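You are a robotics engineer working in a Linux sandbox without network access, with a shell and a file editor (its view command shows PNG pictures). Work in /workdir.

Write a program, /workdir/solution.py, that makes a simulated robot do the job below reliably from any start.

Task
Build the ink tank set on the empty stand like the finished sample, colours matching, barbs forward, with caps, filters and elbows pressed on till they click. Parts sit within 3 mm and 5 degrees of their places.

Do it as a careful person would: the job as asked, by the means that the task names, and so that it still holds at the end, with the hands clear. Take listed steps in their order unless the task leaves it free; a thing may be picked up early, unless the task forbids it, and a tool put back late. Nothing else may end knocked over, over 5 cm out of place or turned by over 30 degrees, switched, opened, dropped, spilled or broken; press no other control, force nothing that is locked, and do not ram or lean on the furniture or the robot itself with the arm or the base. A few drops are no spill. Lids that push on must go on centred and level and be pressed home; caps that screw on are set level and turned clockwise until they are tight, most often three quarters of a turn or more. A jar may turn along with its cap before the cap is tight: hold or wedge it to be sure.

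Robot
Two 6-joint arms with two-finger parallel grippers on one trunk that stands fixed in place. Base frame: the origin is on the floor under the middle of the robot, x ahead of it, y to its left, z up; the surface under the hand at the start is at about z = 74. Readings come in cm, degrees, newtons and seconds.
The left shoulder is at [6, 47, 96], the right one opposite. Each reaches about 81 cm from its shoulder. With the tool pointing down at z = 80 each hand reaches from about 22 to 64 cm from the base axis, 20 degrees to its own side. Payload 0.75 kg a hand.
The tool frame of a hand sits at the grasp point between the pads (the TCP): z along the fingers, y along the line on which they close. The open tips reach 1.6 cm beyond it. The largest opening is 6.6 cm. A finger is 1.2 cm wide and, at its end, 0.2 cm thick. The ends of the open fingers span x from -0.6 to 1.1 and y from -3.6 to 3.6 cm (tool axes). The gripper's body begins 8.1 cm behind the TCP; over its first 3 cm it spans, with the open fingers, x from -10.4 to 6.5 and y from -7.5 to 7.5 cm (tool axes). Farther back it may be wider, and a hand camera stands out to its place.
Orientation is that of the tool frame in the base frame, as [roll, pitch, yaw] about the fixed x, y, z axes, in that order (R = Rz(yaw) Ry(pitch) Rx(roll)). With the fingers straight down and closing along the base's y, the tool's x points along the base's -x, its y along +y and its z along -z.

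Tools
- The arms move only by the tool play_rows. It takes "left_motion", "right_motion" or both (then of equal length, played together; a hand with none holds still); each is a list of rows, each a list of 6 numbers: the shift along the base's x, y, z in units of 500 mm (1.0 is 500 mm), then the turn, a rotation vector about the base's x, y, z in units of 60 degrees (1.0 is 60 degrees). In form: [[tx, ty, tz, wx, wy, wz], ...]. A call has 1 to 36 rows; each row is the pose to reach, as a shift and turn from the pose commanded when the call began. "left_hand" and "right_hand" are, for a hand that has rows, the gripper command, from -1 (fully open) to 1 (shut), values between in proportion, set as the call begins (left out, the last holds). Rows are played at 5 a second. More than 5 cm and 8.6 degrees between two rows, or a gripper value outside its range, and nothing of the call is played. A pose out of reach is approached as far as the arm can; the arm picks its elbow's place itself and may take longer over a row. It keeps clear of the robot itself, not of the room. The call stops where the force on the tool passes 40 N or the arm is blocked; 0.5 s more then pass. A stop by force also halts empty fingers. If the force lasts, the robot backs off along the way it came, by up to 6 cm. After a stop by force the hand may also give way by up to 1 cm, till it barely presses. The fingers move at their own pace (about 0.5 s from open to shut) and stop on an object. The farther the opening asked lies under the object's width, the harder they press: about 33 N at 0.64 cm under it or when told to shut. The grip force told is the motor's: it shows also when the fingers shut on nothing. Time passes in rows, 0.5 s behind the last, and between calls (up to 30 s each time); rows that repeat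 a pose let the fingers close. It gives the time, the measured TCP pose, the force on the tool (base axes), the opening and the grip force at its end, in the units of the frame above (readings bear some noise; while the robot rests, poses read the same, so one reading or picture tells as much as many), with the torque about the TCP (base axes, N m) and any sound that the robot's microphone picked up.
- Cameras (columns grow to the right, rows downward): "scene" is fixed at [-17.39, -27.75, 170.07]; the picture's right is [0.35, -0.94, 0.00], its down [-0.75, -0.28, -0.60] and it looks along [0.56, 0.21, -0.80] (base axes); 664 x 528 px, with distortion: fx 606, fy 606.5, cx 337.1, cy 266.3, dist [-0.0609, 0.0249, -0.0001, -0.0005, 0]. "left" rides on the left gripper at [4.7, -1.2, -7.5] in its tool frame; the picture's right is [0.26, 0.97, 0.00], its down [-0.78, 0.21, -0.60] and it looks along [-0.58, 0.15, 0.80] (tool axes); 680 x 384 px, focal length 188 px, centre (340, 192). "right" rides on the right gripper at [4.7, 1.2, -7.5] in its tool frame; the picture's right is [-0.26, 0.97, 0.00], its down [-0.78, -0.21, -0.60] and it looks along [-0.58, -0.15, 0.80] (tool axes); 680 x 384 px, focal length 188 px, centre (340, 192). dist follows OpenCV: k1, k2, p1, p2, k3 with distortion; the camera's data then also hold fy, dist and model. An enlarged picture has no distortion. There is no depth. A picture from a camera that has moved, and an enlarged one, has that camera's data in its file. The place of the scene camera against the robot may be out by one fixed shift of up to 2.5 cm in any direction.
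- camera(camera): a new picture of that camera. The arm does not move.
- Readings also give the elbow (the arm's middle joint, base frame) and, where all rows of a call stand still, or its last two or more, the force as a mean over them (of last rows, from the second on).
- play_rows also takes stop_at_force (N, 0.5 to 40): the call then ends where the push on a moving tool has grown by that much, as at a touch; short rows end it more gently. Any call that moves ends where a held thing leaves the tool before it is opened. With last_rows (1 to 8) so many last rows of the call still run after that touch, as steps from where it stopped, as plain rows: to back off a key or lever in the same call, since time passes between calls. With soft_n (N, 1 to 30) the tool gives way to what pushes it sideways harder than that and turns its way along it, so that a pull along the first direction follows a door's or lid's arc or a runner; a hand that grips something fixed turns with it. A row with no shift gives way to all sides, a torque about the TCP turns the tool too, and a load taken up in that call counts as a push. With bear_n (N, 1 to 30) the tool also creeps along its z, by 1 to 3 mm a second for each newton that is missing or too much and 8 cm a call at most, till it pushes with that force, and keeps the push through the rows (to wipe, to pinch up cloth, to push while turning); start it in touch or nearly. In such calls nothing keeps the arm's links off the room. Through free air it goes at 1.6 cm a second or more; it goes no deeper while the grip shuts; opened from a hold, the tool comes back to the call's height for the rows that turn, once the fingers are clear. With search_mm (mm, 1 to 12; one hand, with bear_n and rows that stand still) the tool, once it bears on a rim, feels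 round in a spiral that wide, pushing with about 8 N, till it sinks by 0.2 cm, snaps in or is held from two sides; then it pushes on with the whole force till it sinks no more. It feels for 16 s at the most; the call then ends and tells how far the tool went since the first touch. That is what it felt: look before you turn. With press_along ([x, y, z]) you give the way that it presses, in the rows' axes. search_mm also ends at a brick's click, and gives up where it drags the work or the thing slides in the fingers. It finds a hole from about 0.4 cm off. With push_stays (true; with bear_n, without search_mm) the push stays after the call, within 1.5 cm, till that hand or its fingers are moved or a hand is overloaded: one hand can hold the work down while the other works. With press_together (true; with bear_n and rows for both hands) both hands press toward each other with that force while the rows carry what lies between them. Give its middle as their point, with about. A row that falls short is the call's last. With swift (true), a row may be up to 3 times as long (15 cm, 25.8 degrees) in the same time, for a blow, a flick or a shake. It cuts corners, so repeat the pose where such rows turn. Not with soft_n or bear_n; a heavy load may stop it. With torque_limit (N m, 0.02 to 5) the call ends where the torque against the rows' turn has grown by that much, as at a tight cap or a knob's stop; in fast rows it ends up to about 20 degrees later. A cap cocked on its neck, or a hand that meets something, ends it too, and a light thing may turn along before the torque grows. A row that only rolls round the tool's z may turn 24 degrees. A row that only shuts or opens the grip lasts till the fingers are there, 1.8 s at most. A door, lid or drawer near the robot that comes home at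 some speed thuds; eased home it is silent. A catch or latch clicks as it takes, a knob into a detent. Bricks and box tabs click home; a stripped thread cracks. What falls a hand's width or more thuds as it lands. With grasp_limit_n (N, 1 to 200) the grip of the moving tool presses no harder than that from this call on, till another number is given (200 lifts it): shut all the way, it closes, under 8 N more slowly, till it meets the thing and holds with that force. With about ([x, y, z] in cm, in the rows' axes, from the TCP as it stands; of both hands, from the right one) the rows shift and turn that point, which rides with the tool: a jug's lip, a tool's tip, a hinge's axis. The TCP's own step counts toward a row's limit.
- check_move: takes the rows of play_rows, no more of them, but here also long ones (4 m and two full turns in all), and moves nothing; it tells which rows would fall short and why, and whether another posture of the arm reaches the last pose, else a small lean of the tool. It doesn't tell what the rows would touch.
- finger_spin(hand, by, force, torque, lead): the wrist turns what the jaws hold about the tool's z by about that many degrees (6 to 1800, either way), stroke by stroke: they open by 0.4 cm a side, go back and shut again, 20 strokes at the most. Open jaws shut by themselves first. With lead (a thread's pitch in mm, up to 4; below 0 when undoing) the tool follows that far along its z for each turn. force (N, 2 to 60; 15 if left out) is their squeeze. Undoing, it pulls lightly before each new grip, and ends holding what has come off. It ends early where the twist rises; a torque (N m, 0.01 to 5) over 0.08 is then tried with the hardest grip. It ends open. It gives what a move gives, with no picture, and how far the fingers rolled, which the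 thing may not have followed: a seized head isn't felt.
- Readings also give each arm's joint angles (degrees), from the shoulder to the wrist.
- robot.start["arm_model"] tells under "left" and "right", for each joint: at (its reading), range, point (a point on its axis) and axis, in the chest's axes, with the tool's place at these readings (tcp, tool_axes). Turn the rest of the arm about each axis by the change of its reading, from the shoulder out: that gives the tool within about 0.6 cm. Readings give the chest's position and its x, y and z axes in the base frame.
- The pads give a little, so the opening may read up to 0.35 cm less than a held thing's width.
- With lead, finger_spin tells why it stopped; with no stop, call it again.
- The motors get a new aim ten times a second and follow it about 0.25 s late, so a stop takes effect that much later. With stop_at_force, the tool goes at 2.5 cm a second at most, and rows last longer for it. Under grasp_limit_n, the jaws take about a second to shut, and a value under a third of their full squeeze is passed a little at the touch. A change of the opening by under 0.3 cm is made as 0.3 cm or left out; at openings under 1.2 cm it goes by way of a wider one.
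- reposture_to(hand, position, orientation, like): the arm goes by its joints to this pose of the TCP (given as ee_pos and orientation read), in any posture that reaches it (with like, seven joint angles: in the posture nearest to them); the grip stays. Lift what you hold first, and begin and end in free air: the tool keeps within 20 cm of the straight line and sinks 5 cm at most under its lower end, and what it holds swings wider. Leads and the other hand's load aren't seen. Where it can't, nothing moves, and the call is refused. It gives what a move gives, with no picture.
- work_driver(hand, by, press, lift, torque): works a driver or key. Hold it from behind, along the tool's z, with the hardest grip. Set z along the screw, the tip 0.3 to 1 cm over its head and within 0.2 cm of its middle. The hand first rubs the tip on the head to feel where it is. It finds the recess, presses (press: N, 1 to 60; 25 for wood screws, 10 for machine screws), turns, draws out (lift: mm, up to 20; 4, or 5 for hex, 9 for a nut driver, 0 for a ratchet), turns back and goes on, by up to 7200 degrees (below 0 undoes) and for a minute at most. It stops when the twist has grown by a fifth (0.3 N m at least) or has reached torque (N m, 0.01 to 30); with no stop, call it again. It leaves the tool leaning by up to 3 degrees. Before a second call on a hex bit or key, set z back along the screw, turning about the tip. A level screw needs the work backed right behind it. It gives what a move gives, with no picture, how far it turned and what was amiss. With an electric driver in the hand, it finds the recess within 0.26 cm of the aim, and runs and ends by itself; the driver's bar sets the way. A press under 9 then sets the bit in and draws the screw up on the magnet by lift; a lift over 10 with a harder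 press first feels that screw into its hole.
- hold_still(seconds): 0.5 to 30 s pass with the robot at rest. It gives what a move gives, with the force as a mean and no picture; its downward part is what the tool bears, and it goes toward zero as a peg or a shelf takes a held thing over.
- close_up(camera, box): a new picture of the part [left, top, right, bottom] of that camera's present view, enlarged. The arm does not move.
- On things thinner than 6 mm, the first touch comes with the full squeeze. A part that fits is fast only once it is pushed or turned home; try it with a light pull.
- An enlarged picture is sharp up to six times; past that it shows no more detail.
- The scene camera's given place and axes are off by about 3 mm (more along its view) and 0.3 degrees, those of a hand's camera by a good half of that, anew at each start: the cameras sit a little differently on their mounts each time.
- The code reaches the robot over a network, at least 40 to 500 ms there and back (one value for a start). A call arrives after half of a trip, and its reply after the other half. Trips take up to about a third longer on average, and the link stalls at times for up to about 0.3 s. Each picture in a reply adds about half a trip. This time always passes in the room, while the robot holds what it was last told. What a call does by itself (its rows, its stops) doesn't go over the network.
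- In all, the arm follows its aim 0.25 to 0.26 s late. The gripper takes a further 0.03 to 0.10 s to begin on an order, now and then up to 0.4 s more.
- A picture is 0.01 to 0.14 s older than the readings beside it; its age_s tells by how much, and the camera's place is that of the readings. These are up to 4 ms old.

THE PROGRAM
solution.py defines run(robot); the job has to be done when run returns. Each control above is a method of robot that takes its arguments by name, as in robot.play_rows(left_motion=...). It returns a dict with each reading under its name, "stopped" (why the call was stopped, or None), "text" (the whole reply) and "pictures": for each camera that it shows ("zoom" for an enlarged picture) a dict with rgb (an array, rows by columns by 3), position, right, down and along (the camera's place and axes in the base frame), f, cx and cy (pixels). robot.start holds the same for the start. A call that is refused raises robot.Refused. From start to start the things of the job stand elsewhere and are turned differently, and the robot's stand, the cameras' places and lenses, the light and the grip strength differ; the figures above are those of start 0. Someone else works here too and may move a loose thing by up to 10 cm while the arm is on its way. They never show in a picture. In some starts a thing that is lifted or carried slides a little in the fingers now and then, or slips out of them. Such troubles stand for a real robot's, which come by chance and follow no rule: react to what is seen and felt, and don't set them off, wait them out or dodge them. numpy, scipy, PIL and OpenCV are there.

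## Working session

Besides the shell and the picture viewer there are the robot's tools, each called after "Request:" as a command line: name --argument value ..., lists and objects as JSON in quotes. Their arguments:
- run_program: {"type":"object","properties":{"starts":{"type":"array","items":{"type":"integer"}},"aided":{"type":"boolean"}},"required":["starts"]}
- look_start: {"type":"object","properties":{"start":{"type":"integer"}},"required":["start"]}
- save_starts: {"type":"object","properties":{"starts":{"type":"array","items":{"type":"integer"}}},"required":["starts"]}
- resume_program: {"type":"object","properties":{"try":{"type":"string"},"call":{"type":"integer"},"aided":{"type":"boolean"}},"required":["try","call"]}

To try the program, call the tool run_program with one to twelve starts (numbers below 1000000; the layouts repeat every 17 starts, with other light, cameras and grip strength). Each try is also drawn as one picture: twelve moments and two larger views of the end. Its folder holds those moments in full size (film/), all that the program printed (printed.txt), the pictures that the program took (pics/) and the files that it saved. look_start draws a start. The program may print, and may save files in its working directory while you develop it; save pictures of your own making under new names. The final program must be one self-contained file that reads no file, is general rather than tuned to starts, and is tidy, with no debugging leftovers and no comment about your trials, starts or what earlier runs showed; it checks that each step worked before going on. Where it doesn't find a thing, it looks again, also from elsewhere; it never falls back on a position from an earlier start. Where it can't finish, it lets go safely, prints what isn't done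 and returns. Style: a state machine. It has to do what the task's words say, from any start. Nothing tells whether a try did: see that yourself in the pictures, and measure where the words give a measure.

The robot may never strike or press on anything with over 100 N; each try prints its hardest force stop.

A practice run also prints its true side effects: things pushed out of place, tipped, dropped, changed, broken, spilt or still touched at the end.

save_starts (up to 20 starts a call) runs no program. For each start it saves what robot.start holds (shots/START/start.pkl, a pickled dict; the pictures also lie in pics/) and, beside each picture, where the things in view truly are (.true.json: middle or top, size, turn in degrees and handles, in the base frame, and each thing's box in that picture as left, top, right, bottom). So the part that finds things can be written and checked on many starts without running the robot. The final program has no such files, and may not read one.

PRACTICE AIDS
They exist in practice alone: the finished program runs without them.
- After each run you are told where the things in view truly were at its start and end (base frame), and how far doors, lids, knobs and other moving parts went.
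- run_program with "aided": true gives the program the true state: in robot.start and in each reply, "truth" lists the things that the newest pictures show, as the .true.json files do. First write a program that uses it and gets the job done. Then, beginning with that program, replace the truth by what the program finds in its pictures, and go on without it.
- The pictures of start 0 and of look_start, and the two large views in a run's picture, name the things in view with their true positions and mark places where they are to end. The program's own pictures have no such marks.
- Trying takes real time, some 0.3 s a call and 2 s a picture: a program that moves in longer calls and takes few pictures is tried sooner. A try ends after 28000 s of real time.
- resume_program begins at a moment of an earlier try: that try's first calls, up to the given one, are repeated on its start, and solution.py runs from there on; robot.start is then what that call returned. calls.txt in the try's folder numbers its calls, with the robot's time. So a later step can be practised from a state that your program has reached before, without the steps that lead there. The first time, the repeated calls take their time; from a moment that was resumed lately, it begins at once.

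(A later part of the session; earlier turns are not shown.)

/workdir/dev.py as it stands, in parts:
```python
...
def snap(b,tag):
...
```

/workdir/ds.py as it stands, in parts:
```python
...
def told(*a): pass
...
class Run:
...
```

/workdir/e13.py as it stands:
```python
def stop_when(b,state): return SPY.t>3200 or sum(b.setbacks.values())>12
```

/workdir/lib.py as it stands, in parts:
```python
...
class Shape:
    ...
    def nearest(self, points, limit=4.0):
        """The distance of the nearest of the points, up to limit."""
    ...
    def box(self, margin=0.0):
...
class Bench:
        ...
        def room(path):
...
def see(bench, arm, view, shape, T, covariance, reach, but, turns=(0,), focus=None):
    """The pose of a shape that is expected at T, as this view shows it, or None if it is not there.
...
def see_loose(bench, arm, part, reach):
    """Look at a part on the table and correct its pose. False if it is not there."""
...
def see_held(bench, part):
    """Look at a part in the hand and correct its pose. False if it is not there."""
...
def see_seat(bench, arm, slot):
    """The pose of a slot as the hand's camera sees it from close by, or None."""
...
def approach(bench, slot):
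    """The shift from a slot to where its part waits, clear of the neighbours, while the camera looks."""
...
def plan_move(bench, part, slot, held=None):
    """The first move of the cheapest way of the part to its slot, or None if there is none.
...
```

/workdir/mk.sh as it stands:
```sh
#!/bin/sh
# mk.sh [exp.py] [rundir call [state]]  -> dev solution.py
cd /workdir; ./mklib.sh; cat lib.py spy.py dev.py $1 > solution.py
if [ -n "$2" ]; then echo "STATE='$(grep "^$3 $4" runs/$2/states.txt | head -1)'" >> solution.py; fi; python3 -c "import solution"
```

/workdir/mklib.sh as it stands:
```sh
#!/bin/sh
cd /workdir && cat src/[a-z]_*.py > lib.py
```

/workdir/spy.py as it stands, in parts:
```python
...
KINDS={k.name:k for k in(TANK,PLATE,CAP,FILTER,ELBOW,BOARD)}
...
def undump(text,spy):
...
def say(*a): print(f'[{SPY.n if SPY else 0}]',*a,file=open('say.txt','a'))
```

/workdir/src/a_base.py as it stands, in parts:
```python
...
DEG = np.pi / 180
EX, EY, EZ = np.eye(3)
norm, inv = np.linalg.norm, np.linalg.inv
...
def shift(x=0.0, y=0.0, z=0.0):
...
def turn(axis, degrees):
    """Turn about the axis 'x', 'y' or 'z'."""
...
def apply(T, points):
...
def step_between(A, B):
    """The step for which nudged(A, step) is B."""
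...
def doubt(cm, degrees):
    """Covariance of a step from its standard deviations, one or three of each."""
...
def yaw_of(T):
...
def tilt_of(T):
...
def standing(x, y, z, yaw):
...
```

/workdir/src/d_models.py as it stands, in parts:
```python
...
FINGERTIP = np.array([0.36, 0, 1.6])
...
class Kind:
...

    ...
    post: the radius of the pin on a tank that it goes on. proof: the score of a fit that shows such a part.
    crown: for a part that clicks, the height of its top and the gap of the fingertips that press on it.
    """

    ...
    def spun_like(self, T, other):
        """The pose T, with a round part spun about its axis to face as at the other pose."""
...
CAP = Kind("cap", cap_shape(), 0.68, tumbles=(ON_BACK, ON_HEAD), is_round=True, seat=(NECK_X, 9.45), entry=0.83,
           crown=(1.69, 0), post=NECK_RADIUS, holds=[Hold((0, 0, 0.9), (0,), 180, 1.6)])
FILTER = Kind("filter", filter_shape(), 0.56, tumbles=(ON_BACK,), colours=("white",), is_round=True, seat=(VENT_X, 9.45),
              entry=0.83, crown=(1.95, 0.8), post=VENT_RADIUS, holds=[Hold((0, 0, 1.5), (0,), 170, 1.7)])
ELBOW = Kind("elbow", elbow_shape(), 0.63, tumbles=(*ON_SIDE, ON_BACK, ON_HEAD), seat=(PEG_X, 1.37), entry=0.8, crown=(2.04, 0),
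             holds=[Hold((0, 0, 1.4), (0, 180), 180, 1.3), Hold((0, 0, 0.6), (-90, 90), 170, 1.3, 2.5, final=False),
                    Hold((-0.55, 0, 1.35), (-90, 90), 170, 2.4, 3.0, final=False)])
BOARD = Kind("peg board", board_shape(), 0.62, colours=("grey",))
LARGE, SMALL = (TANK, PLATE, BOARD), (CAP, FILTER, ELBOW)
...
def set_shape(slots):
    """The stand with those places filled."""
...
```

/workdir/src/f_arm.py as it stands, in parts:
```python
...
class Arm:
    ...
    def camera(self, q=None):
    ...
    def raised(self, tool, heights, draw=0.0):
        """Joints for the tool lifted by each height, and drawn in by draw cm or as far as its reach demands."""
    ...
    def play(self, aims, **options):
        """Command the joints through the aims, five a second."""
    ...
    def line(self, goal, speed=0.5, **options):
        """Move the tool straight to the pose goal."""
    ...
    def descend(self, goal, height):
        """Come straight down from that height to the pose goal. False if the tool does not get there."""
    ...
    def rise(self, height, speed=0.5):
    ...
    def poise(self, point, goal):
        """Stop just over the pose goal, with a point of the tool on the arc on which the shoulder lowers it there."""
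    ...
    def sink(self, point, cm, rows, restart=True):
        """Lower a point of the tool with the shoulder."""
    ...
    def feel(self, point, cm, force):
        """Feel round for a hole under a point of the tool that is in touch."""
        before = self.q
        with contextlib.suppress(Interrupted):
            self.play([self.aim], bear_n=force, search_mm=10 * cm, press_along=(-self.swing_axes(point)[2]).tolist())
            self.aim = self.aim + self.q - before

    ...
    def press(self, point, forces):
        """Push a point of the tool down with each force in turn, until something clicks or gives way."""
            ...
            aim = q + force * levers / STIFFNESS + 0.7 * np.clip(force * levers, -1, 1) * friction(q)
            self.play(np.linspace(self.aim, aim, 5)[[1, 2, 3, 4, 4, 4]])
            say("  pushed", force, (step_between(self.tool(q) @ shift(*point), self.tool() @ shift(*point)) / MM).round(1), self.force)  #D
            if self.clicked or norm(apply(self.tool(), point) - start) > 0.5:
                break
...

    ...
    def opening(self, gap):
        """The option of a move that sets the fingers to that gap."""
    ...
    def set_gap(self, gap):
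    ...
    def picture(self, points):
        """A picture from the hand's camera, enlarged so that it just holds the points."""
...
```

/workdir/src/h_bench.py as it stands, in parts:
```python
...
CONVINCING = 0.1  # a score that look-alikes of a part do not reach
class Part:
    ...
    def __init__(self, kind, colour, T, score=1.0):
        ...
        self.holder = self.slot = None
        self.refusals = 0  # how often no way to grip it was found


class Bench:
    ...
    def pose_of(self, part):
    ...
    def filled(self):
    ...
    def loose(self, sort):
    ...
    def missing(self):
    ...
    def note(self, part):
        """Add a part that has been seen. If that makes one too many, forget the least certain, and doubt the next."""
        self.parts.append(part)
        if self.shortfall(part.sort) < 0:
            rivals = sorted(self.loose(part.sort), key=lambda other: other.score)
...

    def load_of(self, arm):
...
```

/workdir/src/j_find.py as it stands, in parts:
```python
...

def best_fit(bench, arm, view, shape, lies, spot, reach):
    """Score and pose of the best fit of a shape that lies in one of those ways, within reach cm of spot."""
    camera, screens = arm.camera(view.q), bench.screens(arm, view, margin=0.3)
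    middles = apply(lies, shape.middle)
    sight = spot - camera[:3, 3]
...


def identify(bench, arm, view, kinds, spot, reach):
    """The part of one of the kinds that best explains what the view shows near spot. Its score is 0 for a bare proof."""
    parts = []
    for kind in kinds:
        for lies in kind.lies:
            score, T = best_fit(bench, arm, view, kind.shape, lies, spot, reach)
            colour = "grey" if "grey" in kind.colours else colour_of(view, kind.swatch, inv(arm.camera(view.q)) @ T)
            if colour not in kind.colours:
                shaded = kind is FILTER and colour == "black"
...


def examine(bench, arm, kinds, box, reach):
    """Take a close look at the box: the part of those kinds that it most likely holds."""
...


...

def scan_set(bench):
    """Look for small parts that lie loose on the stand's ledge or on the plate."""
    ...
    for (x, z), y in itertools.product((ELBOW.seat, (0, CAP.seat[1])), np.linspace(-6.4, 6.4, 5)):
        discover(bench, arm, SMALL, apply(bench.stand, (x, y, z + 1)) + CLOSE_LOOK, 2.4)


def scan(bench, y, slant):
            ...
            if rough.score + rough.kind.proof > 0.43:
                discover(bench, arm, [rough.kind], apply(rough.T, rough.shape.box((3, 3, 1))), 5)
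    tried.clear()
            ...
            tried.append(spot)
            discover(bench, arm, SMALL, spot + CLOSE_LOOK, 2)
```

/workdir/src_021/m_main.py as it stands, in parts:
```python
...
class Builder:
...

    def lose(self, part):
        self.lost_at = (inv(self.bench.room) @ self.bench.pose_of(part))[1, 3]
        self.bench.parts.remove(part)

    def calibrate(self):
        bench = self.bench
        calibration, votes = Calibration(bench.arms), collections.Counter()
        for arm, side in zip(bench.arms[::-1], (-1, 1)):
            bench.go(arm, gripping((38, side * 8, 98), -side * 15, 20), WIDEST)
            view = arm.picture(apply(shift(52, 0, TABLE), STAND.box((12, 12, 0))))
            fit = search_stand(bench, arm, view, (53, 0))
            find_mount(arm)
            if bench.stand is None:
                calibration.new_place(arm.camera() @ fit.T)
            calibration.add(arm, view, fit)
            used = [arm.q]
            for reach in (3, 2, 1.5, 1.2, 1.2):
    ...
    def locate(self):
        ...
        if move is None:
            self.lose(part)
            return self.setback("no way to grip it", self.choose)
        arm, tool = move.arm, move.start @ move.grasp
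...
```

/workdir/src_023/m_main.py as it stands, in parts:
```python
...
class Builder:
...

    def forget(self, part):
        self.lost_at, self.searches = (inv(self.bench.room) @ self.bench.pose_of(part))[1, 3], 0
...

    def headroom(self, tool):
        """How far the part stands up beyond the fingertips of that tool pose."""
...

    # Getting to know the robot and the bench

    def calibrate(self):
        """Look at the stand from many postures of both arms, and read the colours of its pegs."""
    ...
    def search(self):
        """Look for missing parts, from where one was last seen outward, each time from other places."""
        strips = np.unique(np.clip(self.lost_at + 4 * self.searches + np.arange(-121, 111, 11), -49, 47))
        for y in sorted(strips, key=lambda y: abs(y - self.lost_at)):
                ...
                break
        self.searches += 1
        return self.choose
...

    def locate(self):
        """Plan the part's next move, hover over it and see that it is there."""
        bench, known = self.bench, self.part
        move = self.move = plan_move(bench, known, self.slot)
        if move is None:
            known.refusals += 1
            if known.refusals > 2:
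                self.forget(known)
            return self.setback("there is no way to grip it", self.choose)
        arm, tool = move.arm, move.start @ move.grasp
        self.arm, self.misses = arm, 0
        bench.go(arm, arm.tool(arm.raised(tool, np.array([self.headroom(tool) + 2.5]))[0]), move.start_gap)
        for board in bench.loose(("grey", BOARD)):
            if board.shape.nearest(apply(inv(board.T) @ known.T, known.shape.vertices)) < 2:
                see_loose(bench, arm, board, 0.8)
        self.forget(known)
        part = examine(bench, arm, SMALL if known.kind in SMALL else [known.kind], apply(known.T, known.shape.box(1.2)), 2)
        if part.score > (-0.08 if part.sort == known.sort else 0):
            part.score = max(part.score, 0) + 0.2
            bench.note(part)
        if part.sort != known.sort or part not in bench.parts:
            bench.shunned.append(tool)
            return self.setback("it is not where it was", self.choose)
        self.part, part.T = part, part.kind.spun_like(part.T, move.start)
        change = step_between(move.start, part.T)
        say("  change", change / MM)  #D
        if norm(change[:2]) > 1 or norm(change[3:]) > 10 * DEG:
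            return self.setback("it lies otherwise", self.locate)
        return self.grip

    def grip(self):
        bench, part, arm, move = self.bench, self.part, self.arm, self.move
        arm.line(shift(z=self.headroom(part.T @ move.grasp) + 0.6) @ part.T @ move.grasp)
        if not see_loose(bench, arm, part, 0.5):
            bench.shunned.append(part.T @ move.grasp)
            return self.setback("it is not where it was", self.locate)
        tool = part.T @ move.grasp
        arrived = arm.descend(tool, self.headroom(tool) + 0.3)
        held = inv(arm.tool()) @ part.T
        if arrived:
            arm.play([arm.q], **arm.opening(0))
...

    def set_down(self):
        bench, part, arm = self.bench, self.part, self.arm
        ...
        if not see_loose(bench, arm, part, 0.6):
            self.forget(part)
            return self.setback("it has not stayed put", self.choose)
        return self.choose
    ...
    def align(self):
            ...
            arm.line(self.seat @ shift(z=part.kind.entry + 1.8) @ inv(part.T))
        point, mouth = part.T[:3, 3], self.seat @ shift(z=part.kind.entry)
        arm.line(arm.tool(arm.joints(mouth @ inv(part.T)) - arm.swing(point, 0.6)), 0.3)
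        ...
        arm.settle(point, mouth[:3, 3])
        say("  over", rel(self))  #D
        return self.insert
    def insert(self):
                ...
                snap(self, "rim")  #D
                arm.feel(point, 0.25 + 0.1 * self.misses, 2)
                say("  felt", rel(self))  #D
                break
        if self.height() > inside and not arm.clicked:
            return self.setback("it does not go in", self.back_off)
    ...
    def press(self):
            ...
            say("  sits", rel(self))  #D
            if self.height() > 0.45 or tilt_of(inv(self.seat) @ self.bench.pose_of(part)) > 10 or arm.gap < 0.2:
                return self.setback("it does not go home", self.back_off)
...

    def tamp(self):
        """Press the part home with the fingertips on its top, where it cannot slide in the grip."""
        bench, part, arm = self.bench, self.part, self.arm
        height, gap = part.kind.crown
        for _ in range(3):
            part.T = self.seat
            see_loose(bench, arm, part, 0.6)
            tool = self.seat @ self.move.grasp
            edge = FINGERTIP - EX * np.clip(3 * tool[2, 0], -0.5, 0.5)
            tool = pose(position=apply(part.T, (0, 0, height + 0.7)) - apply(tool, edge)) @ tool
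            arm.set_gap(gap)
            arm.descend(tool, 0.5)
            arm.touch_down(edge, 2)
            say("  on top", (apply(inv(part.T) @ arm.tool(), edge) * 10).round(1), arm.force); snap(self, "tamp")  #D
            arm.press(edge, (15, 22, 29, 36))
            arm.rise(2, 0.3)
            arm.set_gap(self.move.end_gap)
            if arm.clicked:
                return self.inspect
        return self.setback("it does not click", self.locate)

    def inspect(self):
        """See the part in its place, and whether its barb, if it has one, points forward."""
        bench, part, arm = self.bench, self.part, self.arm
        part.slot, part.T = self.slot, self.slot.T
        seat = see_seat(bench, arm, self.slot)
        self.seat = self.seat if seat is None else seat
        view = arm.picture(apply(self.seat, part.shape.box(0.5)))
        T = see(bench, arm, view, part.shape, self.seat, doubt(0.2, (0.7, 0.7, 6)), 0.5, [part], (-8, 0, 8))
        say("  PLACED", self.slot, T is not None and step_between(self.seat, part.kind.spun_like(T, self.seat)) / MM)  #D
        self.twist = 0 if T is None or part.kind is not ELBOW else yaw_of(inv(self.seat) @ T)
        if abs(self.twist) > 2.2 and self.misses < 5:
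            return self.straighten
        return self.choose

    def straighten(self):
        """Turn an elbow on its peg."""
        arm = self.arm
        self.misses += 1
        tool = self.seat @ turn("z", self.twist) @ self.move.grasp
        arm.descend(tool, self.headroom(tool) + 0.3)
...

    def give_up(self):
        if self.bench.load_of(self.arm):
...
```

```bash
cd /workdir && cat ed.py && python3 - <<'EOF'
from ed import *
f='src/m_main.py'
s=open(f).read()
def rep(a,b):
    global s
    assert s.count(a)==1,(s.count(a),a)
    s=s.replace(a,b)
def btw(a,b,new):
    global s
    i=s.index(a); j=s.index(b,i)
    s=s[:i]+new+s[j:]
btw("    def forget(self, part):","    def headroom",'''    def lose(self, part):
        """Forget a part. The next search begins where it was."""
        self.lost_at, self.searches = (inv(self.bench.room) @ self.bench.pose_of(part))[1, 3], 0
        self.bench.parts.remove(part)

    def on_seat(self):
        """The part's pose, taken from its seat."""
        return inv(self.seat) @ self.bench.pose_of(self.part)

    def height(self):
        return self.on_seat()[2, 3]

    def astray(self):
        return norm(self.on_seat()[:2, 3]) > 0.55 or tilt_of(self.on_seat()) > 10

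''')
btw("    # Getting to know the robot","    def calibrate",'''    def see_placed(self):
        """Look at the part that has been let go on its seat: its pose there, or None if it is not on it."""
        bench, part, arm = self.bench, self.part, self.arm
        part.slot, part.T = self.slot, self.slot.T
        seat = see_seat(bench, arm, self.slot)
        self.seat = self.seat if seat is None else part.kind.spun_like(seat, self.seat)
        part.slot, part.T = None, self.seat
        view = arm.picture(apply(self.seat, part.shape.box(0.5)))
        T = see(bench, arm, view, part.shape, self.seat, doubt(0.2, (0.7, 0.7, 6)), 0.5, [part], (-8, 0, 8))
        say("  PLACED", self.slot, T is not None and step_between(self.seat, part.kind.spun_like(T, self.seat)) / MM)  #D
        return None if T is None or norm((T - self.seat)[:2, 3]) > 0.4 else inv(self.seat) @ T

    # Getting to know the robot and the bench

''')
btw("        strips = np.unique(np.clip(self.lost_at","        self.searches += 1",'''        bench, known = self.bench, list(self.bench.parts)
        strips = np.unique(np.clip(self.lost_at + 4 * self.searches + np.arange(-121, 111, 11), -49, 47))
        for y in sorted([*strips, None], key=lambda y: abs(self.lost_at) + 12 if y is None else abs(y - self.lost_at)):
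            if y is None:
                scan_set(bench)
            else:
                scan(bench, y, self.SLANTS[self.searches % 3])
            if not bench.missing() and all(part in known or part.score > CONVINCING for part in bench.parts):
                break
''')
btw("    def locate(self):","    def set_down",'''    def locate(self):
        """Plan the part's next move, hover over it and see that it is there."""
        bench, part = self.bench, self.part
        if part.refusals > 2:
            self.lose(part)
            return self.setback("it cannot be gripped", self.choose)
        move = self.move = plan_move(bench, part, self.slot)
        if move is None:
            part.refusals += 1
            return self.setback("there is no way to grip it", self.choose)
        arm, tool = move.arm, move.start @ move.grasp
        self.arm, self.misses = arm, 0
        bench.go(arm, arm.tool(arm.raised(tool, np.array([self.headroom(tool) + 2.5]))[0]), move.start_gap)
        for board in bench.loose(("grey", BOARD)):
            if board.shape.nearest(apply(inv(board.T) @ part.T, part.shape.vertices)) < 2:
                see_loose(bench, arm, board, 0.8)
        seen = examine(bench, arm, SMALL if part.kind in SMALL else [part.kind], apply(part.T, part.shape.box(1.2)), 2, part)
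        if seen.sort != part.sort or seen.score < -0.08:
            bench.shunned.append(tool)
            self.lose(part)
            bench.note(seen)
            return self.setback("it is not where it was", self.choose)
        part.T, part.score = part.kind.spun_like(seen.T, move.start), max(seen.score, 0)
        change = step_between(move.start, part.T)
        say("  change", change / MM)  #D
        if norm(change[:2]) > 1 or norm(change[3:]) > 10 * DEG:
            return self.setback("it lies otherwise", self.locate)
        return self.grip

    def grip(self):
        bench, part, arm, move = self.bench, self.part, self.arm, self.move
        arm.line(shift(z=self.headroom(part.T @ move.grasp) + 0.6) @ part.T @ move.grasp)
        if not see_loose(bench, arm, part, 0.5):
            bench.shunned.append(part.T @ move.grasp)
            return self.setback("it is not where it was", self.locate)
        tool = part.T @ move.grasp
        arrived = arm.descend(tool, self.headroom(tool) + 0.3)
        held = inv(arm.tool()) @ part.T
        if arrived:
            arm.play([arm.q], **arm.opening(0))
        say("  gap", arm.gap, move.hold.width, step_between(tool, arm.tool()) / MM)  #D
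        if not -0.45 < arm.gap - move.hold.width < 0.2:
            part.refusals += 1
            bench.shunned.append(tool)
            arm.set_gap(move.start_gap)
            return self.setback("the grip has missed", self.locate)
        off_centre = apply(held @ move.grasp, FINGERTIP)[1]
        part.holder, part.T, part.refusals = arm, shift(y=-off_centre) @ held, 0
        arm.rise(1.5, 0.3)
        return self.check_hold

    def check_hold(self):
        """See whether, and how, the hand holds the part. One that has fallen may have upset others."""
        bench, part = self.bench, self.part
        if self.arm.gap > 0.2:
            see_held(bench, part)
            return self.carry
        spot = bench.pose_of(part)[:2, 3]
        self.lose(part)
        bench.parts = [other for other in bench.parts
                       if other.slot or other.kind is BOARD or norm(other.T[:2, 3] - spot) > 2.2 * part.shape.radius]
        return self.setback("the hand is empty", self.choose)

    def carry(self):
        """Take the part over its slot or, if it needs another hold for that, over a free spot."""
        bench, part, arm = self.bench, self.part, self.arm
        final = self.move.hold.final and self.misses < 2 and self.setbacks[self.slot] < self.PATIENCE
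        move = plan_move(bench, part, self.slot, self.move.hold._replace(cost=0, final=final))
        if move is None:
            part.T, self.misses = inv(self.move.grasp), np.inf
            return self.setback("there is no way on with this hold", self.carry)
        self.move = move
        bench.go(arm, (approach(bench, self.slot) if move.final else shift(z=2.0)) @ move.end @ inv(part.T))
        return self.align if move.final else self.set_down

''')
rep("            self.forget(part)\n            return self.setback(\"it has not stayed put\"","            self.lose(part)\n            return self.setback(\"it has not stayed put\"")
btw("        point, mouth = part.T[:3, 3], self.seat","        say(\"  over\"","        arm.poise(part.T[:3, 3], self.seat @ shift(z=part.kind.entry) @ inv(part.T))\n")
rep('''                arm.feel(point, 0.25 + 0.1 * self.misses, 2)
''','''                inside = max(inside, self.height() - 0.35)
                arm.feel(point, 0.25 + 0.1 * self.misses, 2)
''')
rep("        if self.height() > inside and not arm.clicked:","        if (self.height() > inside or self.astray()) and not arm.clicked:")
rep("            if self.height() > 0.45 or tilt_of(inv(self.seat) @ self.bench.pose_of(part)) > 10 or arm.gap < 0.2:","            if self.height() > 0.45 or self.astray() or arm.gap < 0.2:")
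btw("    def tamp(self):","    def give_up",'''    def tamp(self):
        """Press the part home with the fingertips on its top, on one spot after another in case it is cocked."""
        part, arm = self.part, self.arm
        height, radius, gap = part.kind.crown
        for spot in radius * np.array([(0, 0), (1, 0), (-1, 0), (0, 1), (0, -1)]):
            placed = self.see_placed()
            if placed is None:
                break
            tool = self.seat @ self.move.grasp
            edge = FINGERTIP - EX * np.clip(3 * tool[2, 0], -0.5, 0.5)
            tool = shift(*apply(self.seat @ placed, height * EZ) + (*spot, 0) - apply(tool, edge)) @ tool
            arm.line(shift(z=1.3) @ tool, 0.3, **arm.opening(gap))
            arm.poise(edge, tool)
            arm.sink(edge, apply(arm.tool() - tool, edge)[2] + 0.25, 5)
            say("  on top", (apply(inv(self.seat @ placed) @ arm.tool(), edge) * 10).round(1), arm.force); snap(self, "tamp")  #D
            arm.press(edge, (15, 22, 29, 36))
            arm.rise(2, 0.3)
            arm.set_gap(self.move.end_gap)
            if arm.clicked:
                return self.inspect
        return self.setback("it does not click", self.locate)

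    def inspect(self):
        """See the part in its place, and whether its barb, if it has one, points forward."""
        part, placed = self.part, self.see_placed()
        if placed is None and not self.arm.clicked:
            return self.setback("it is not in its place", self.locate)
        part.slot, part.T = self.slot, self.slot.T
        self.twist = yaw_of(placed) if part.kind is ELBOW and placed is not None else 0
        return self.straighten if abs(self.twist) > 3 and self.misses < 5 else self.choose

    def straighten(self):
        """Turn an elbow on its peg."""
        arm = self.arm
        self.misses += 1
        tool = self.seat @ turn("z", self.twist) @ self.move.grasp
        if arm.descend(tool, self.headroom(tool) + 0.3):
            arm.play([arm.q], **arm.opening(0))
            arm.line(arm.tool() @ inv(self.move.grasp) @ turn("z", -self.twist) @ self.move.grasp, 0.15)
            arm.play([arm.q], **arm.opening(self.move.end_gap))
        arm.rise(self.headroom(arm.tool()) + 1.5, 0.3)
        return self.inspect if arm.clicked else self.tamp

    # Ending

    def recover(self):
        """After a move that was cut short, get clear and see what the hand holds."""
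        bench = self.bench
        for arm in bench.arms:
            if arm.stopped:
                arm.set_gap(0 if bench.load_of(arm) else arm.gap + 0.5)
                arm.rise(1.5, 0.3)
        if bench.unexplored:
            return self.survey if bench.slots else self.calibrate
        if not bench.load_of(self.arm):
            return self.choose
        return self.find_stand if self.arm.gap > 0.2 else self.check_hold

''')
open(f,'w').write(s)

f='src/j_find.py'; s=open(f).read()
rep("def best_fit(bench, arm, view, shape, lies, spot, reach):","def best_fit(bench, camera, view, screens, shape, lies, spot, reach):")
rep("    camera, screens = arm.camera(view.q), bench.screens(arm, view, margin=0.3)\n    middles","    middles")
rep("def identify(bench, arm, view, kinds, spot, reach):","def identify(bench, arm, view, kinds, spot, reach, expected=None):")
rep("    parts = []\n    for kind in kinds:","    camera, screens, parts = arm.camera(view.q), bench.screens(arm, view, [expected], 0.3), []\n    for kind in kinds:")
rep("best_fit(bench, arm, view, kind.shape, lies, spot, reach)","best_fit(bench, camera, view, screens, kind.shape, lies, spot, reach)")
rep("inv(arm.camera(view.q)) @ T)\n            if colour","inv(camera) @ T)\n            if colour")
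btw("def examine(","def scan_set",'''def examine(bench, arm, kinds, box, reach, expected=None):
    """Take a close look at the box: the part of those kinds that it most likely holds."""
    view = arm.picture(box)
    part = identify(bench, arm, view, kinds, box.mean(0), reach, expected)
    told(bench, arm, view, part)  #D
    return part


''')
rep("discover(bench, arm, SMALL, apply(bench.stand, (x, y, z + 1)) + CLOSE_LOOK, 2.4)","bench.note(examine(bench, arm, SMALL, apply(bench.stand, (x, y, z + 1)) + CLOSE_LOOK, 2.4))")
rep("discover(bench, arm, [rough.kind], apply(rough.T, rough.shape.box((3, 3, 1))), 5)","bench.note(examine(bench, arm, [rough.kind], apply(rough.T, rough.shape.box((3, 3, 1))), 5))")
rep("discover(bench, arm, SMALL, spot + CLOSE_LOOK, 2)","bench.note(examine(bench, arm, SMALL, spot + CLOSE_LOOK, 2))")
open(f,'w').write(s)

f='src/h_bench.py'; s=open(f).read()
rep('''        """Add a part that has been seen. If that makes one too many, forget the least certain, and doubt the next."""
        self.parts.append(part)
''','''        """Add a part that has been seen well enough, and does not reach into the set.

        If that makes one too many, forget the least certain, and doubt the next.
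        """
        if part.score <= 0 or set_shape(self.filled()).nearest(apply(inv(self.stand) @ part.T, part.shape.inside)) < -0.3:
            return
        self.parts.append(part)
''')
rep("self.refusals = 0  # how often no way to grip it was found","self.refusals = 0  # how often in a row it could not be gripped")
open(f,'w').write(s)

f='src/d_models.py'; s=open(f).read()
rep("crown: for a part that clicks, the height of its top and the gap of the fingertips that press on it.","crown: for a part that clicks, the height of its top, how far from the middle to press on it, and with what gap.")
rep("crown=(1.69, 0)","crown=(1.69, 0.22, 0)")
rep("crown=(1.95, 0.8)","crown=(1.95, 0.1, 0.8)")
rep("entry=0.8, crown=(2.04, 0),\n             holds","entry=0.8,\n             crown=(2.04, 0.22, 0),\n             holds")
open(f,'w').write(s)

f='src/f_arm.py'; s=open(f).read()
rep('''            self.play(np.linspace(self.aim, aim, 5)[[1, 2, 3, 4, 4, 4]])
''','''            with contextlib.suppress(Interrupted):
                self.play(np.linspace(self.aim, aim, 5)[[1, 2, 3, 4, 4, 4]])
''')
rep("            if self.clicked or norm(apply(self.tool(), point) - start) > 0.5:","            if self.clicked or self.stopped or norm(apply(self.tool(), point) - start) > 0.5:")
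open(f,'w').write(s)
EOF
./mk.sh e13.py && cat t25.py && cat spy.py && cat ds.py
```

```text
def sub(f,*pairs):
    s=open(f).read()
    for a,b in zip(pairs[::2],pairs[1::2]):
        assert s.count(a)==1,(f,a,s.count(a)); s=s.replace(a,b)
    open(f,'w').write(s)
def between(f,a,b,new):
    s=open(f).read(); assert s.count(a)==1,(f,a,s.count(a)); i=s.index(a); j=s.index(b,i+1) if b else len(s); open(f,'w').write(s[:i]+new+s[j:])
from sv import *
import time
import sv; sv.say=print
for n in (4,6,10,13,15,16):
    b,V=load2(n); b.unexplored=[]; b.shunned=[]; b.slots=all_slots(('red','blue','yellow','black')); b.parts=[]
    for t in truth(n):
        try: k,T=truth_pose(t)
        except IndexError: continue
        if t['tilt']<30 and k in('cap','filter','elbow'): b.parts.append(Part(KINDS[k],t['name'].split()[0],T))
    for s in b.slots[:5]: p=Part(s.kind,s.sort[0],s.T); p.slot=s; b.parts.append(p)
    for p in b.parts:
        if not p.slot and p.T[0,3]<27:
            t0=time.time(); print(n,p.T[:2,3],end=''); m=plan_move(b,p,next(s for s in b.slots if s.sort==p.sort))
            if m is None: print(p.sort[0],p.kind.name,'NONE',time.time()-t0)

# ---- dev only ----
import pickle, time, os, traceback, base64, zlib
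np.set_printoptions(precision=2,suppress=True,linewidth=200)
KINDS={k.name:k for k in(TANK,PLATE,CAP,FILTER,ELBOW,BOARD)}
class Spy:
    def __init__(s,robot):
        s.robot=robot; s.start=robot.start; s.Refused=robot.Refused; s.tag=None; s.log=[('start',{'tag':None},s.strip(robot.start))]; s.n=0; s.t=robot.start.get('time',0); s.truth=robot.start.get('truth')
    def strip(s,r):
        q={k:v for k,v in r.items() if k!='pictures'}
        q['pictures']={c:{k:v for k,v in p.items() if k!='rgb'} for c,p in r.get('pictures',{}).items()}
        return q
    def __getattr__(s,name):
        if name.startswith('__'): raise AttributeError(name)
        def call(**kw):
            r=getattr(s.robot,name)(**kw); s.n+=1; s.t=r.get('time',s.t); s.truth=r.get('truth',s.truth)
            s.log.append((name,dict(kw,tag=s.tag),s.strip(r))); t=extra(r['text'])
            if name not in('close_up','camera') and t.strip(' |'): say('   TEXT',t[:300])
            return r
        return call
    def save(s): pickle.dump(s.log,open('log.pkl','wb'))
def draw(view,items,screens=(),text='',gain=1.0):
    im=np.clip(255*(view.rgb[:,:,::-1]/255)**0.7*gain,0,255).astype(np.uint8).copy()
    for k,(sh,T) in enumerate(items):
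        P,_=edges_in_sight(sh,T,screens)
        for u,v in np.round(view.pixels(P)).astype(int):
            if 0<=u<im.shape[1] and 0<=v<im.shape[0]: im[v,u]=[(0,255,0),(255,0,255),(0,255,255)][k%3]
    cv2.putText(im,text,(4,16),0,0.55,(0,0,0),3,cv2.LINE_AA); cv2.putText(im,text,(4,16),0,0.55,(0,255,255),1,cv2.LINE_AA)
    return im
def truth_pose(t):
    kind=[k for k in('plate','tank','cap','filter','elbow') if k in t['name']][0]
    return kind,shift(*t['centre'])@turn('z',t['yaw']+90)@shift(*-KINDS[kind].shape.middle)
def extra(t): return ' | '.join(l for l in t.split('\n') if not l.startswith(('left','right','chest','time','stops so far')))
def named():
    N=dict({k:v.shape for k,v in KINDS.items()},ZONE=TANK_ZONE,STAND=STAND,TRUNK=TRUNK,**{f'F{i}':f for i,f in enumerate(FIXTURES)}); N.update({'K'+k.name:k for k in KINDS.values()}); return N
class Pk(pickle.Pickler):
    def persistent_id(s,o):
        if isinstance(o,Spy): return 'spy'
        if isinstance(o,(Shape,Kind)):
            for k,v in named().items():
                if v is o: return k
            if len(o.solids)>40: return 'sample'
def dump(o,name):
    import io
    b=io.BytesIO(); Pk(b).dump(o); open(name,'wb').write(base64.b64encode(zlib.compress(b.getvalue())))
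def undump(text,spy):
    import io
    class U(pickle.Unpickler):
        def persistent_load(s,k): return spy if k=='spy' else FIXTURES[-1] if k=='sample' else named()[k]
        def find_class(s,m,n): return globals()[n] if m=='devmod' else super().find_class(m,n)
    return U(io.BytesIO(zlib.decompress(base64.b64decode(text)))).load()
import sys,types
def register():
    m=sys.modules['devmod']=types.ModuleType('devmod')
    for k,v in list(globals().items()):
        if isinstance(v,type) and v.__module__==Spy.__module__ and v is not Spy: v.__module__='devmod'; setattr(m,k,v)
SPY=None; SHOW=True; MM=np.array([.1,.1,.1,DEG,DEG,DEG])
def say(*a): print(f'[{SPY.n if SPY else 0}]',*a,file=open('say.txt','a'))
"""pictures of dev runs with their state"""
import sys,pickle,re,json,glob
exec(open('/workdir/lib.py').read()); exec(open('/workdir/spy.py').read()); register()
from mont import mont
def say(*a): pass
def show(*a): pass
def told(*a): pass
def keep(*a): pass
class Run:
    def __init__(s,name):
        d=s.d='/workdir/runs/'+name; s.name=name; s.log=pickle.load(open(d+'/log.pkl','rb')); s.states=[l.split() for l in open(d+'/states.txt')]; s.n0=int(s.states[0][0])
        s.files=dict(zip([s.n0+i for i,l in enumerate(s.log) if l[0]=='close_up'],sorted(glob.glob(d+'/pics/*zoom.png'),key=lambda f:int(f.split('/')[-1].split('_')[0]))))
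        s.fits=pickle.load(open(d+'/fits.pkl','rb'))
    def state(s,n): return undump([l for l in s.states if int(l[0])<n][-1][2],None)
    def view(s,n):
        b=s.state(n); _,kw,r=s.log[n-s.n0]; arm=b.bench.arms[kw['camera']=='right']
        r0=next(l[2] for l in s.log[n-s.n0::-1] if l[0]!='close_up' and arm.side+'_ee_pos' in l[2]); arm.take_readings(r0)
        return b,arm,arm.view_of(dict(r['pictures']['zoom'],rgb=cv2.imread(s.files[n])[:,:,::-1]))
    def truth(s,n):
        return next(l[2]['truth'] for l in s.log[n-s.n0::-1] if l[2].get('truth'))
```

```bash
cd /workdir && cat > t30.py <<'EOF'
from ds import *
import ds,time
ds.say=print
for name in ('023_start34','023_start37','023_start38'):
    R=Run(name)
    st=[l for l in R.states if l[1]=='choose']
    for which,kinds in ((0,('tank',)),(-6,('cap','filter','elbow'))):
        for kn in kinds:
            K=KINDS[kn]
            for k,rest in enumerate(K.rests):
                if k==0: continue
                for yaw,xy in ((20,(-14,5)),(130,(-10,-25))):
                    b=undump(st[which][2],None).bench
                    slot=next((s for s in b.slots if s.kind is K and s not in b.filled()),None)
                    if slot is None:
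                        p=[p for p in b.parts if p.kind is K][-1]; slot=p.slot; p.slot=None
                    else: p=b.loose(slot.sort)[0]
                    p.T=b.room@standing(*xy,0,yaw)@rest
                    b.parts=[q for q in b.parts if q is p or q.slot or norm(q.T[:2,3]-p.T[:2,3])>12]
                    t0=time.time(); print(name[-2:],kn,k,yaw,end=' '); m=plan_move(b,p,slot); print('   ->',m is not None,round(time.time()-t0,1)) if m is None or time.time()-t0>5 else None
EOF
python3 t30.py 2>&1 | cut -c1-230
```

```text
34 tank 1 20   plan red tank 7.1 4 | r5.2 [42.  3.] h110 l40 c0.5 > [46.  4.] h-180 l50 c0.8 | r3.6 [46.  4.] h90 l30 c0.3 > [56. -4.] h0 l30 c0.5
34 tank 1 130   plan red tank 9.6 23 | r5.2 [ 46. -27.] h40 l0 c0.0 > [ 39. -29.] h90 l0 c0.0 | r5.2 [ 39. -29.] h90 l40 c0.5 > [36.  8.] h0 l50 c0.8 | r3.6 [36.  8.] h90 l30 c0.3 > [56. -4.] h0 l30 c0.5
34 tank 2 20   plan red tank 7.3 13 | l5.2 [42.  3.] h-70 l0 c0.0 > [48.  4.] h0 l0 c0.0 | r5.2 [48.  4.] h-180 l40 c0.5 > [56. -4.] h90 l50 c1.7
34 tank 2 130   plan red tank 7.4 17 | r5.2 [ 46. -27.] h40 l0 c0.2 > [ 39. -29.] h-90 l0 c0.0 | r5.2 [ 39. -29.] h90 l40 c0.5 > [56. -4.] h90 l50 c1.7
34 tank 3 20   plan red tank 6.5 9 | l3.6 [42.  3.] h-160 l10 c0.1 > [46.  9.] h90 l10 c0.0 | r3.6 [46.  9.] h-90 l40 c0.5 > [56. -4.] h0 l50 c0.8
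34 tank 3 130   plan red tank 5.3 10 | r1.0 [ 46. -27.] h130 l45 c1.4 > [56. -4.] h0 l45 c1.4
34 tank 4 20   plan red tank 7.1 4 | l3.6 [42.  3.] h20 l45 c0.7 > [36.  8.] h30 l45 c0.7 | r3.6 [36.  8.] h30 l30 c0.3 > [56. -4.] h0 l30 c0.5
34 tank 4 130   plan red tank 9.6 39 | r3.6 [ 46. -27.] h130 l0 c0.0 > [ 44. -11.] h-30 l0 c0.0 | r3.6 [ 44. -11.] h-30 l45 c0.7 > [ 36. -24.] h-30 l45 c0.7 | r3.6 [ 36. -24.] h-30 l30 c0.3 > [56. -4.] h0 l30 c0.5
34 cap 1 20   plan black cap 10.1 21 | l1.6 [42.  3.] h-160 l0 c0.0 > [36. 13.] h60 l0 c0.0 | l1.6 [36. 13.] h-120 l40 c2.8 > [54.  4.] h0 l50 c2.4
34 cap 1 130   plan black cap 10.1 12 | r1.6 [ 46. -27.] h-50 l0 c0.0 > [40. -4.] h0 l0 c0.0 | l1.6 [40. -4.] h-180 l40 c2.8 > [54.  4.] h0 l50 c2.4
34 cap 2 20   plan black cap 16.3 20 | l1.6 [42.  3.] h-160 l40 c2.9 > [39. 15.] h60 l50 c3.3 | l1.6 [39. 15.] h60 l40 c2.8 > [54.  4.] h0 l50 c2.4
34 cap 2 130   plan black cap 16.8 33 | r1.6 [ 46. -27.] h-65 l50 c3.4 > [43.  3.] h-90 l40 c2.9 | l1.6 [43.  3.] h90 l40 c3.1 > [54.  4.] h0 l50 c2.4
34 filter 1 20   plan white filter 8.5 8 | l1.7 [42.  3.] h-160 l0 c0.0 > [41.  4.] h0 l0 c0.0 | r1.7 [41.  4.] h-180 l35 c0.9 > [57.  4.] h15 l55 c2.6
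34 filter 1 130   plan white filter 8.5 7 | r1.7 [ 46. -27.] h-50 l0 c0.0 > [ 35. -20.] h-180 l0 c0.0 | r1.7 [ 35. -20.] h0 l35 c0.9 > [57.  4.] h15 l55 c2.6
34 elbow 1 20   plan blue elbow 20.5 23 | l2.4 [42.  3.] h-70 l0 c1.9 > [36.  5.] h-60 l0 c1.5 | r2.4 [36.  5.] h-60 l35 c3.9 > [43.  0.] h0 l55 c4.6 | r1.3 [43.  0.] h90 l35 c0.4 > [51. -0.] h0 l35 c0.7
34 elbow 1 130   plan blue elbow 20.0 15 | r2.4 [ 46. -27.] h40 l0 c1.5 > [ 35. -20.] h0 l0 c1.5 | r2.4 [ 35. -20.] h0 l35 c3.9 > [43.  0.] h0 l55 c4.6 | r1.3 [43.  0.] h90 l35 c0.4 > [51. -0.] h0 l35 c0.7
34 elbow 2 20   plan blue elbow 16.8 7 | l2.4 [42.  3.] h110 l35 c6.1 > [35. -4.] h-120 l55 c4.6 | r1.3 [35. -4.] h150 l35 c0.4 > [51. -0.] h0 l35 c0.7
34 elbow 2 130   plan blue elbow 22.1 32 | r2.4 [ 46. -27.] h40 l0 c3.6 > [ 37. -13.] h-60 l0 c1.5 | r2.4 [ 37. -13.] h120 l35 c3.9 > [43. -1.] h0 l55 c4.6 | l1.3 [43. -1.] h-90 l35 c0.4 > [51. -0.] h0 l35 c0.7
34 elbow 3 20   plan blue elbow 10.4 8 | l1.3 [42.  3.] h-160 l0 c0.0 > [40.  4.] h0 l0 c0.0 | r1.3 [40.  4.] h-180 l35 c2.4 > [51. -0.] h0 l55 c3.0
34 elbow 3 130   plan blue elbow 10.4 7 | r1.3 [ 46. -27.] h130 l0 c0.0 > [ 35. -20.] h0 l0 c0.0 | r1.3 [ 35. -20.] h0 l35 c2.4 > [51. -0.] h0 l55 c3.0
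34 elbow 4 20   plan blue elbow 22.1 76 | l1.3 [42.  3.] h-160 l0 c0.1 > [35. 12.] h-150 l0 c0.1 | l1.3 [35. 12.] h-150 l50 c4.8 > [39. 11.] h-120 l40 c4.2 | l1.3 [39. 11.] h60 l35 c2.4 > [51. -0.] h0 l55 c3.1
34 elbow 4 130   plan blue elbow 19.4 35 | r1.3 [ 46. -27.] h-50 l50 c4.8 > [ 44. -17.] h-30 l40 c4.2 | r1.3 [ 44. -17.] h150 l35 c2.4 > [51. -0.] h0 l55 c3.0
37 tank 1 20   plan red tank 10.9 10 | l5.2 [46.  8.] h110 l15 c0.2 > [46. 17.] h60 l15 c0.1 | l1.0 [46. 17.] h-120 l42 c2.5 > [60.  1.] h-76 l50 c3.2
37 tank 1 130   plan red tank 11.5 13 | r5.2 [ 50. -22.] h40 l5 c0.0 > [ 46. -23.] h120 l5 c0.0 | r5.2 [ 46. -23.] h-60 l45 c0.7 > [ 40. -11.] h120 l45 c0.7 | l1.0 [ 40. -11.] h-30 l40 c1.3 > [60.  1.] h-61 l40 c1.4
37 tank 2 20   plan red tank 9.8 4 | l5.2 [46.  8.] h-70 l0 c0.0 > [49.  9.] h0 l0 c0.0 | r1.0 [49.  9.] h-180 l42 c2.5 > [60.  1.] h74 l50 c2.3
37 tank 2 130   plan red tank 10.8 25 | r5.2 [ 50. -22.] h40 l0 c1.0 > [ 46. -23.] h-60 l0 c0.0 | r1.0 [ 46. -23.] h120 l42 c2.5 > [60.  1.] h74 l50 c2.3
37 tank 3 20   plan red tank 8.1 4 | l3.6 [46.  8.] h-160 l15 c0.1 > [48. 15.] h30 l15 c0.1 | l1.0 [48. 15.] h-150 l47 c1.5 > [60.  1.] h-16 l45 c1.4
37 tank 3 130   plan red tank 5.5 2 | r1.0 [ 50. -22.] h130 l42 c1.4 > [60.  1.] h14 l50 c1.7
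37 tank 4 20   plan red tank 8.9 4 | l3.6 [46.  8.] h-160 l40 c0.5 > [40. 17.] h60 l50 c0.8 | l1.0 [40. 17.] h-150 l40 c1.3 > [60.  1.] h-31 l40 c1.3
37 tank 4 130   plan red tank 11.4 22 | r3.6 [ 50. -22.] h130 l0 c0.0 > [ 46. -23.] h-60 l0 c0.0 | r3.6 [ 46. -23.] h-60 l45 c0.7 > [ 40. -11.] h-60 l45 c0.7 | l1.0 [ 40. -11.] h-90 l40 c1.3 > [60.  1.] h-31 l40 c1.3
37 cap 1 20   plan black cap 11.0 8 | l1.6 [46.  8.] h-160 l0 c0.0 > [40.  4.] h-120 l0 c0.0 | l1.6 [40.  4.] h60 l40 c2.8 > [59.  9.] h-3 l50 c3.2
37 cap 1 130   plan black cap 11.0 8 | r1.6 [ 50. -22.] h130 l0 c0.0 > [41. -3.] h-180 l0 c0.0 | l1.6 [41. -3.] h-180 l40 c2.8 > [59.  9.] h-3 l50 c3.2
37 cap 2 20   plan black cap 17.1 9 | l1.6 [46.  8.] h80 l40 c2.9 > [40. 16.] h60 l50 c3.3 | l1.6 [40. 16.] h60 l40 c2.8 > [59.  9.] h-3 l50 c3.2
37 cap 2 130   plan black cap 17.2 9 | r1.6 [ 50. -22.] h-50 l50 c3.4 > [47. -0.] h-90 l40 c2.8 | l1.6 [47. -0.] h90 l40 c2.8 > [59.  9.] h-3 l50 c3.2
37 filter 1 20   plan white filter 8.8 8 | l1.7 [46.  8.] h-160 l0 c0.0 > [40.  4.] h-120 l0 c0.0 | l1.7 [40.  4.] h60 l35 c0.9 > [62.  8.] h12 l55 c2.9
37 filter 1 130   plan white filter 8.8 8 | r1.7 [ 50. -22.] h130 l0 c0.0 > [41. -3.] h-180 l0 c0.0 | l1.7 [41. -3.] h-180 l35 c0.9 > [62.  8.] h12 l55 c2.9
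37 elbow 1 20   plan blue elbow 20.2 12 | l2.4 [46.  8.] h110 l0 c1.5 > [41. 17.] h60 l0 c1.5 | l2.4 [41. 17.] h60 l50 c6.2 > [48.  1.] h90 l40 c2.5 | l1.3 [48.  1.] h0 l35 c0.4 > [56.  5.] h-3 l35 c0.5
37 elbow 1 130   plan blue elbow 20.2 12 | r2.4 [ 50. -22.] h40 l0 c1.5 > [41. -4.] h-180 l0 c1.5 | l2.4 [41. -4.] h-180 l35 c3.9 > [48.  1.] h-90 l55 c4.9 | l1.3 [48.  1.] h0 l35 c0.4 > [56.  5.] h-3 l35 c0.5
37 elbow 2 20   plan blue elbow 15.9 4 | l2.4 [46.  8.] h110 l35 c5.1 > [47.  0.] h0 l55 c4.9 | l1.3 [47.  0.] h-90 l35 c0.4 > [56.  5.] h-3 l35 c0.5
37 elbow 2 130   plan blue elbow 20.2 6 | r2.4 [ 50. -22.] h40 l0 c1.7 > [39. -3.] h120 l0 c1.5 | r2.4 [39. -3.] h-60 l35 c3.9 > [44.  0.] h0 l55 c4.7 | l1.3 [44.  0.] h-90 l35 c0.4 > [56.  5.] h-3 l35 c0.5
37 elbow 3 20   plan blue elbow 10.7 4 | l1.3 [46.  8.] h-160 l0 c0.0 > [40.  4.] h-120 l0 c0.0 | l1.3 [40.  4.] h60 l40 c4.2 > [56.  5.] h-3 l50 c1.5
37 elbow 3 130   plan blue elbow 10.7 4 | r1.3 [ 50. -22.] h130 l0 c0.0 > [41. -3.] h-180 l0 c0.0 | l1.3 [41. -3.] h-180 l40 c4.2 > [56.  5.] h-3 l50 c1.5
37 elbow 4 20   plan blue elbow 22.4 6 | l1.3 [46.  8.] h-160 l0 c0.1 > [40.  4.] h-120 l0 c0.1 | l1.3 [40.  4.] h60 l40 c4.3 > [40. 16.] h60 l50 c4.7 | l1.3 [40. 16.] h60 l40 c4.2 > [56.  5.] h-3 l50 c1.5
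37 elbow 4 130   plan blue elbow 19.8 4 | r1.3 [ 50. -22.] h-50 l50 c4.8 > [47. -0.] h-90 l40 c4.2 | l1.3 [47. -0.] h90 l40 c4.2 > [56.  5.] h-3 l50 c1.5
38 tank 1 20   plan red tank 6.8 25 | r5.2 [32.  3.] h110 l40 c0.6 > [ 29. -16.] h0 l50 c0.8 | r3.6 [ 29. -16.] h-90 l25 c0.2 > [46. -4.] h0 l25 c0.2
38 tank 1 130   plan red tank 9.3 45 | r5.2 [ 36. -27.] h40 l0 c0.0 > [ 25. -13.] h-30 l0 c0.0 | r5.2 [ 25. -13.] h150 l45 c0.7 > [ 29. -24.] h0 l45 c0.7 | r3.6 [ 29. -24.] h-90 l25 c0.2 > [46. -4.] h0 l25 c0.2
38 tank 2 20   plan red tank 7.7 64 | r5.2 [32.  3.] h-70 l15 c0.1 > [ 39. -20.] h-60 l15 c0.1 | r5.2 [ 39. -20.] h120 l40 c0.5 > [46. -4.] h90 l50 c2.0
38 tank 2 130   plan red tank 7.6 32 | r5.2 [ 36. -27.] h40 l5 c0.0 > [ 39. -20.] h-60 l5 c0.0 | r5.2 [ 39. -20.] h120 l40 c0.5 > [46. -4.] h90 l50 c2.0
38 tank 3 20   plan red tank 6.6 61 | l3.6 [32.  3.] h-160 l0 c0.0 > [27. -8.] h-120 l0 c0.0 | l3.6 [27. -8.] h60 l35 c0.4 > [46. -4.] h0 l55 c1.2
38 tank 3 130   plan red tank 6.6 63 | r3.6 [ 36. -27.] h130 l0 c0.0 > [27. -8.] h60 l0 c0.0 | l3.6 [27. -8.] h60 l35 c0.4 > [46. -4.] h0 l55 c1.2
38 tank 4 20   plan red tank 9.3 211 | r3.6 [32.  3.] h20 l10 c0.0 > [ 39. -20.] h-60 l10 c0.0 | r3.6 [ 39. -20.] h-60 l45 c0.7 > [33. -8.] h-30 l45 c0.7 | r3.6 [33. -8.] h-30 l25 c0.2 > [46. -4.] h0 l25 c0.2
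38 tank 4 130   plan red tank 9.3 100 | r3.6 [ 36. -27.] h130 l0 c0.0 > [ 25. -13.] h150 l0 c0.0 | r3.6 [ 25. -13.] h150 l45 c0.7 > [ 33. -24.] h120 l45 c0.7 | r3.6 [ 33. -24.] h120 l25 c0.2 > [46. -4.] h0 l25 c0.2
38 cap 1 20   plan black cap 10.1 67 | r1.6 [32.  3.] h-160 l0 c0.0 > [ 33. -17.] h-90 l0 c0.0 | r1.6 [ 33. -17.] h90 l40 c2.8 > [44.  4.] h-1 l50 c2.4
38 cap 1 130   plan black cap 7.6 2 | r1.6 [ 36. -27.] h130 l40 c2.8 > [44.  4.] h-1 l50 c2.4
38 cap 2 20   plan black cap 17.4 203 | r1.6 [32.  3.] h-85 l40 c3.8 > [ 33. -17.] h120 l50 c3.4 | r1.6 [ 33. -17.] h120 l40 c2.8 > [44.  4.] h-1 l50 c2.4
   -> True 5.6
38 cap 2 130   plan black cap 16.5 160 | r1.6 [ 36. -27.] h130 l40 c2.9 > [ 33. -17.] h120 l50 c3.4 | r1.6 [ 33. -17.] h120 l40 c2.8 > [44.  4.] h-1 l50 c2.4
   -> True 6.2
38 filter 1 20   plan white filter 8.6 115 | l1.7 [32.  3.] h-160 l0 c0.0 > [29. 13.] h90 l0 c0.0 | l1.7 [29. 13.] h-90 l35 c0.9 > [47.  4.] h14 l55 c2.7
38 filter 1 130   plan white filter 6.1 2 | r1.7 [ 36. -27.] h130 l35 c0.9 > [47.  4.] h-1 l55 c2.7
38 elbow 1 20   plan red elbow 19.3 221 | r2.4 [32.  3.] h110 l0 c1.5 > [ 29. -13.] h-90 l0 c1.5 | r2.4 [ 29. -13.] h90 l35 c3.9 > [ 29. -12.] h120 l55 c4.7 | r1.3 [ 29. -12.] h-150 l15 c0.1 > [41. -4.] h-1 l15 c0.1
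38 elbow 1 130   plan red elbow 18.9 63 | r2.4 [ 36. -27.] h40 l0 c1.5 > [ 29. -13.] h90 l0 c1.5 | r2.4 [ 29. -13.] h90 l35 c3.9 > [ 29. -20.] h-180 l55 c4.3 | r1.3 [ 29. -20.] h-90 l15 c0.1 > [41. -4.] h-1 l15 c0.1
38 elbow 2 20   plan red elbow 19.4 316 | r2.4 [32.  3.] h-70 l0 c1.5 > [ 33. -17.] h-90 l0 c1.5 | r2.4 [ 33. -17.] h90 l40 c5.7 > [ 29. -16.] h-90 l50 c3.0 | r1.3 [ 29. -16.] h-180 l15 c0.1 > [41. -4.] h-1 l15 c0.1
   -> True 6.4
38 elbow 2 130   plan red elbow 19.0 48 | r2.4 [ 36. -27.] h40 l0 c1.7 > [ 30. -13.] h-90 l0 c1.5 | r2.4 [ 30. -13.] h90 l35 c3.9 > [ 32. -24.] h-90 l55 c4.3 | r1.3 [ 32. -24.] h-180 l15 c0.1 > [41. -4.] h-1 l15 c0.1
38 elbow 3 20   plan red elbow 10.6 69 | l1.3 [32.  3.] h-160 l0 c0.0 > [33. 13.] h60 l0 c0.0 | l1.3 [33. 13.] h-120 l40 c4.2 > [41. -4.] h-1 l50 c1.4
38 elbow 3 130   plan red elbow 8.4 4 | r1.3 [ 36. -27.] h130 l40 c4.2 > [41. -4.] h-1 l50 c1.7
38 elbow 4 20   plan red elbow 22.7 460 | r1.3 [32.  3.] h-160 l0 c0.1 > [ 29. -12.] h-90 l0 c0.1 | r1.3 [ 29. -12.] h90 l40 c4.3 > [ 33. -17.] h120 l50 c4.9 | r1.3 [ 33. -17.] h120 l40 c4.2 > [41. -4.] h-1 l50 c1.7
   -> True 9.4
38 elbow 4 130   plan red elbow 20.1 145 | r1.3 [ 36. -27.] h130 l40 c4.3 > [ 33. -17.] h120 l50 c4.9 | r1.3 [ 33. -17.] h120 l40 c4.2 > [41. -4.] h-1 l50 c1.7
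   -> True 5.4
```

```bash
cd /workdir && echo 'def stop_when(b,state): return SPY.t>2400 or sum(b.setbacks.values())>12' > e13.py && ./mk.sh e13.py && rm -rf src_024 && cp -r src src_024 && nproc
```

```text
2
```

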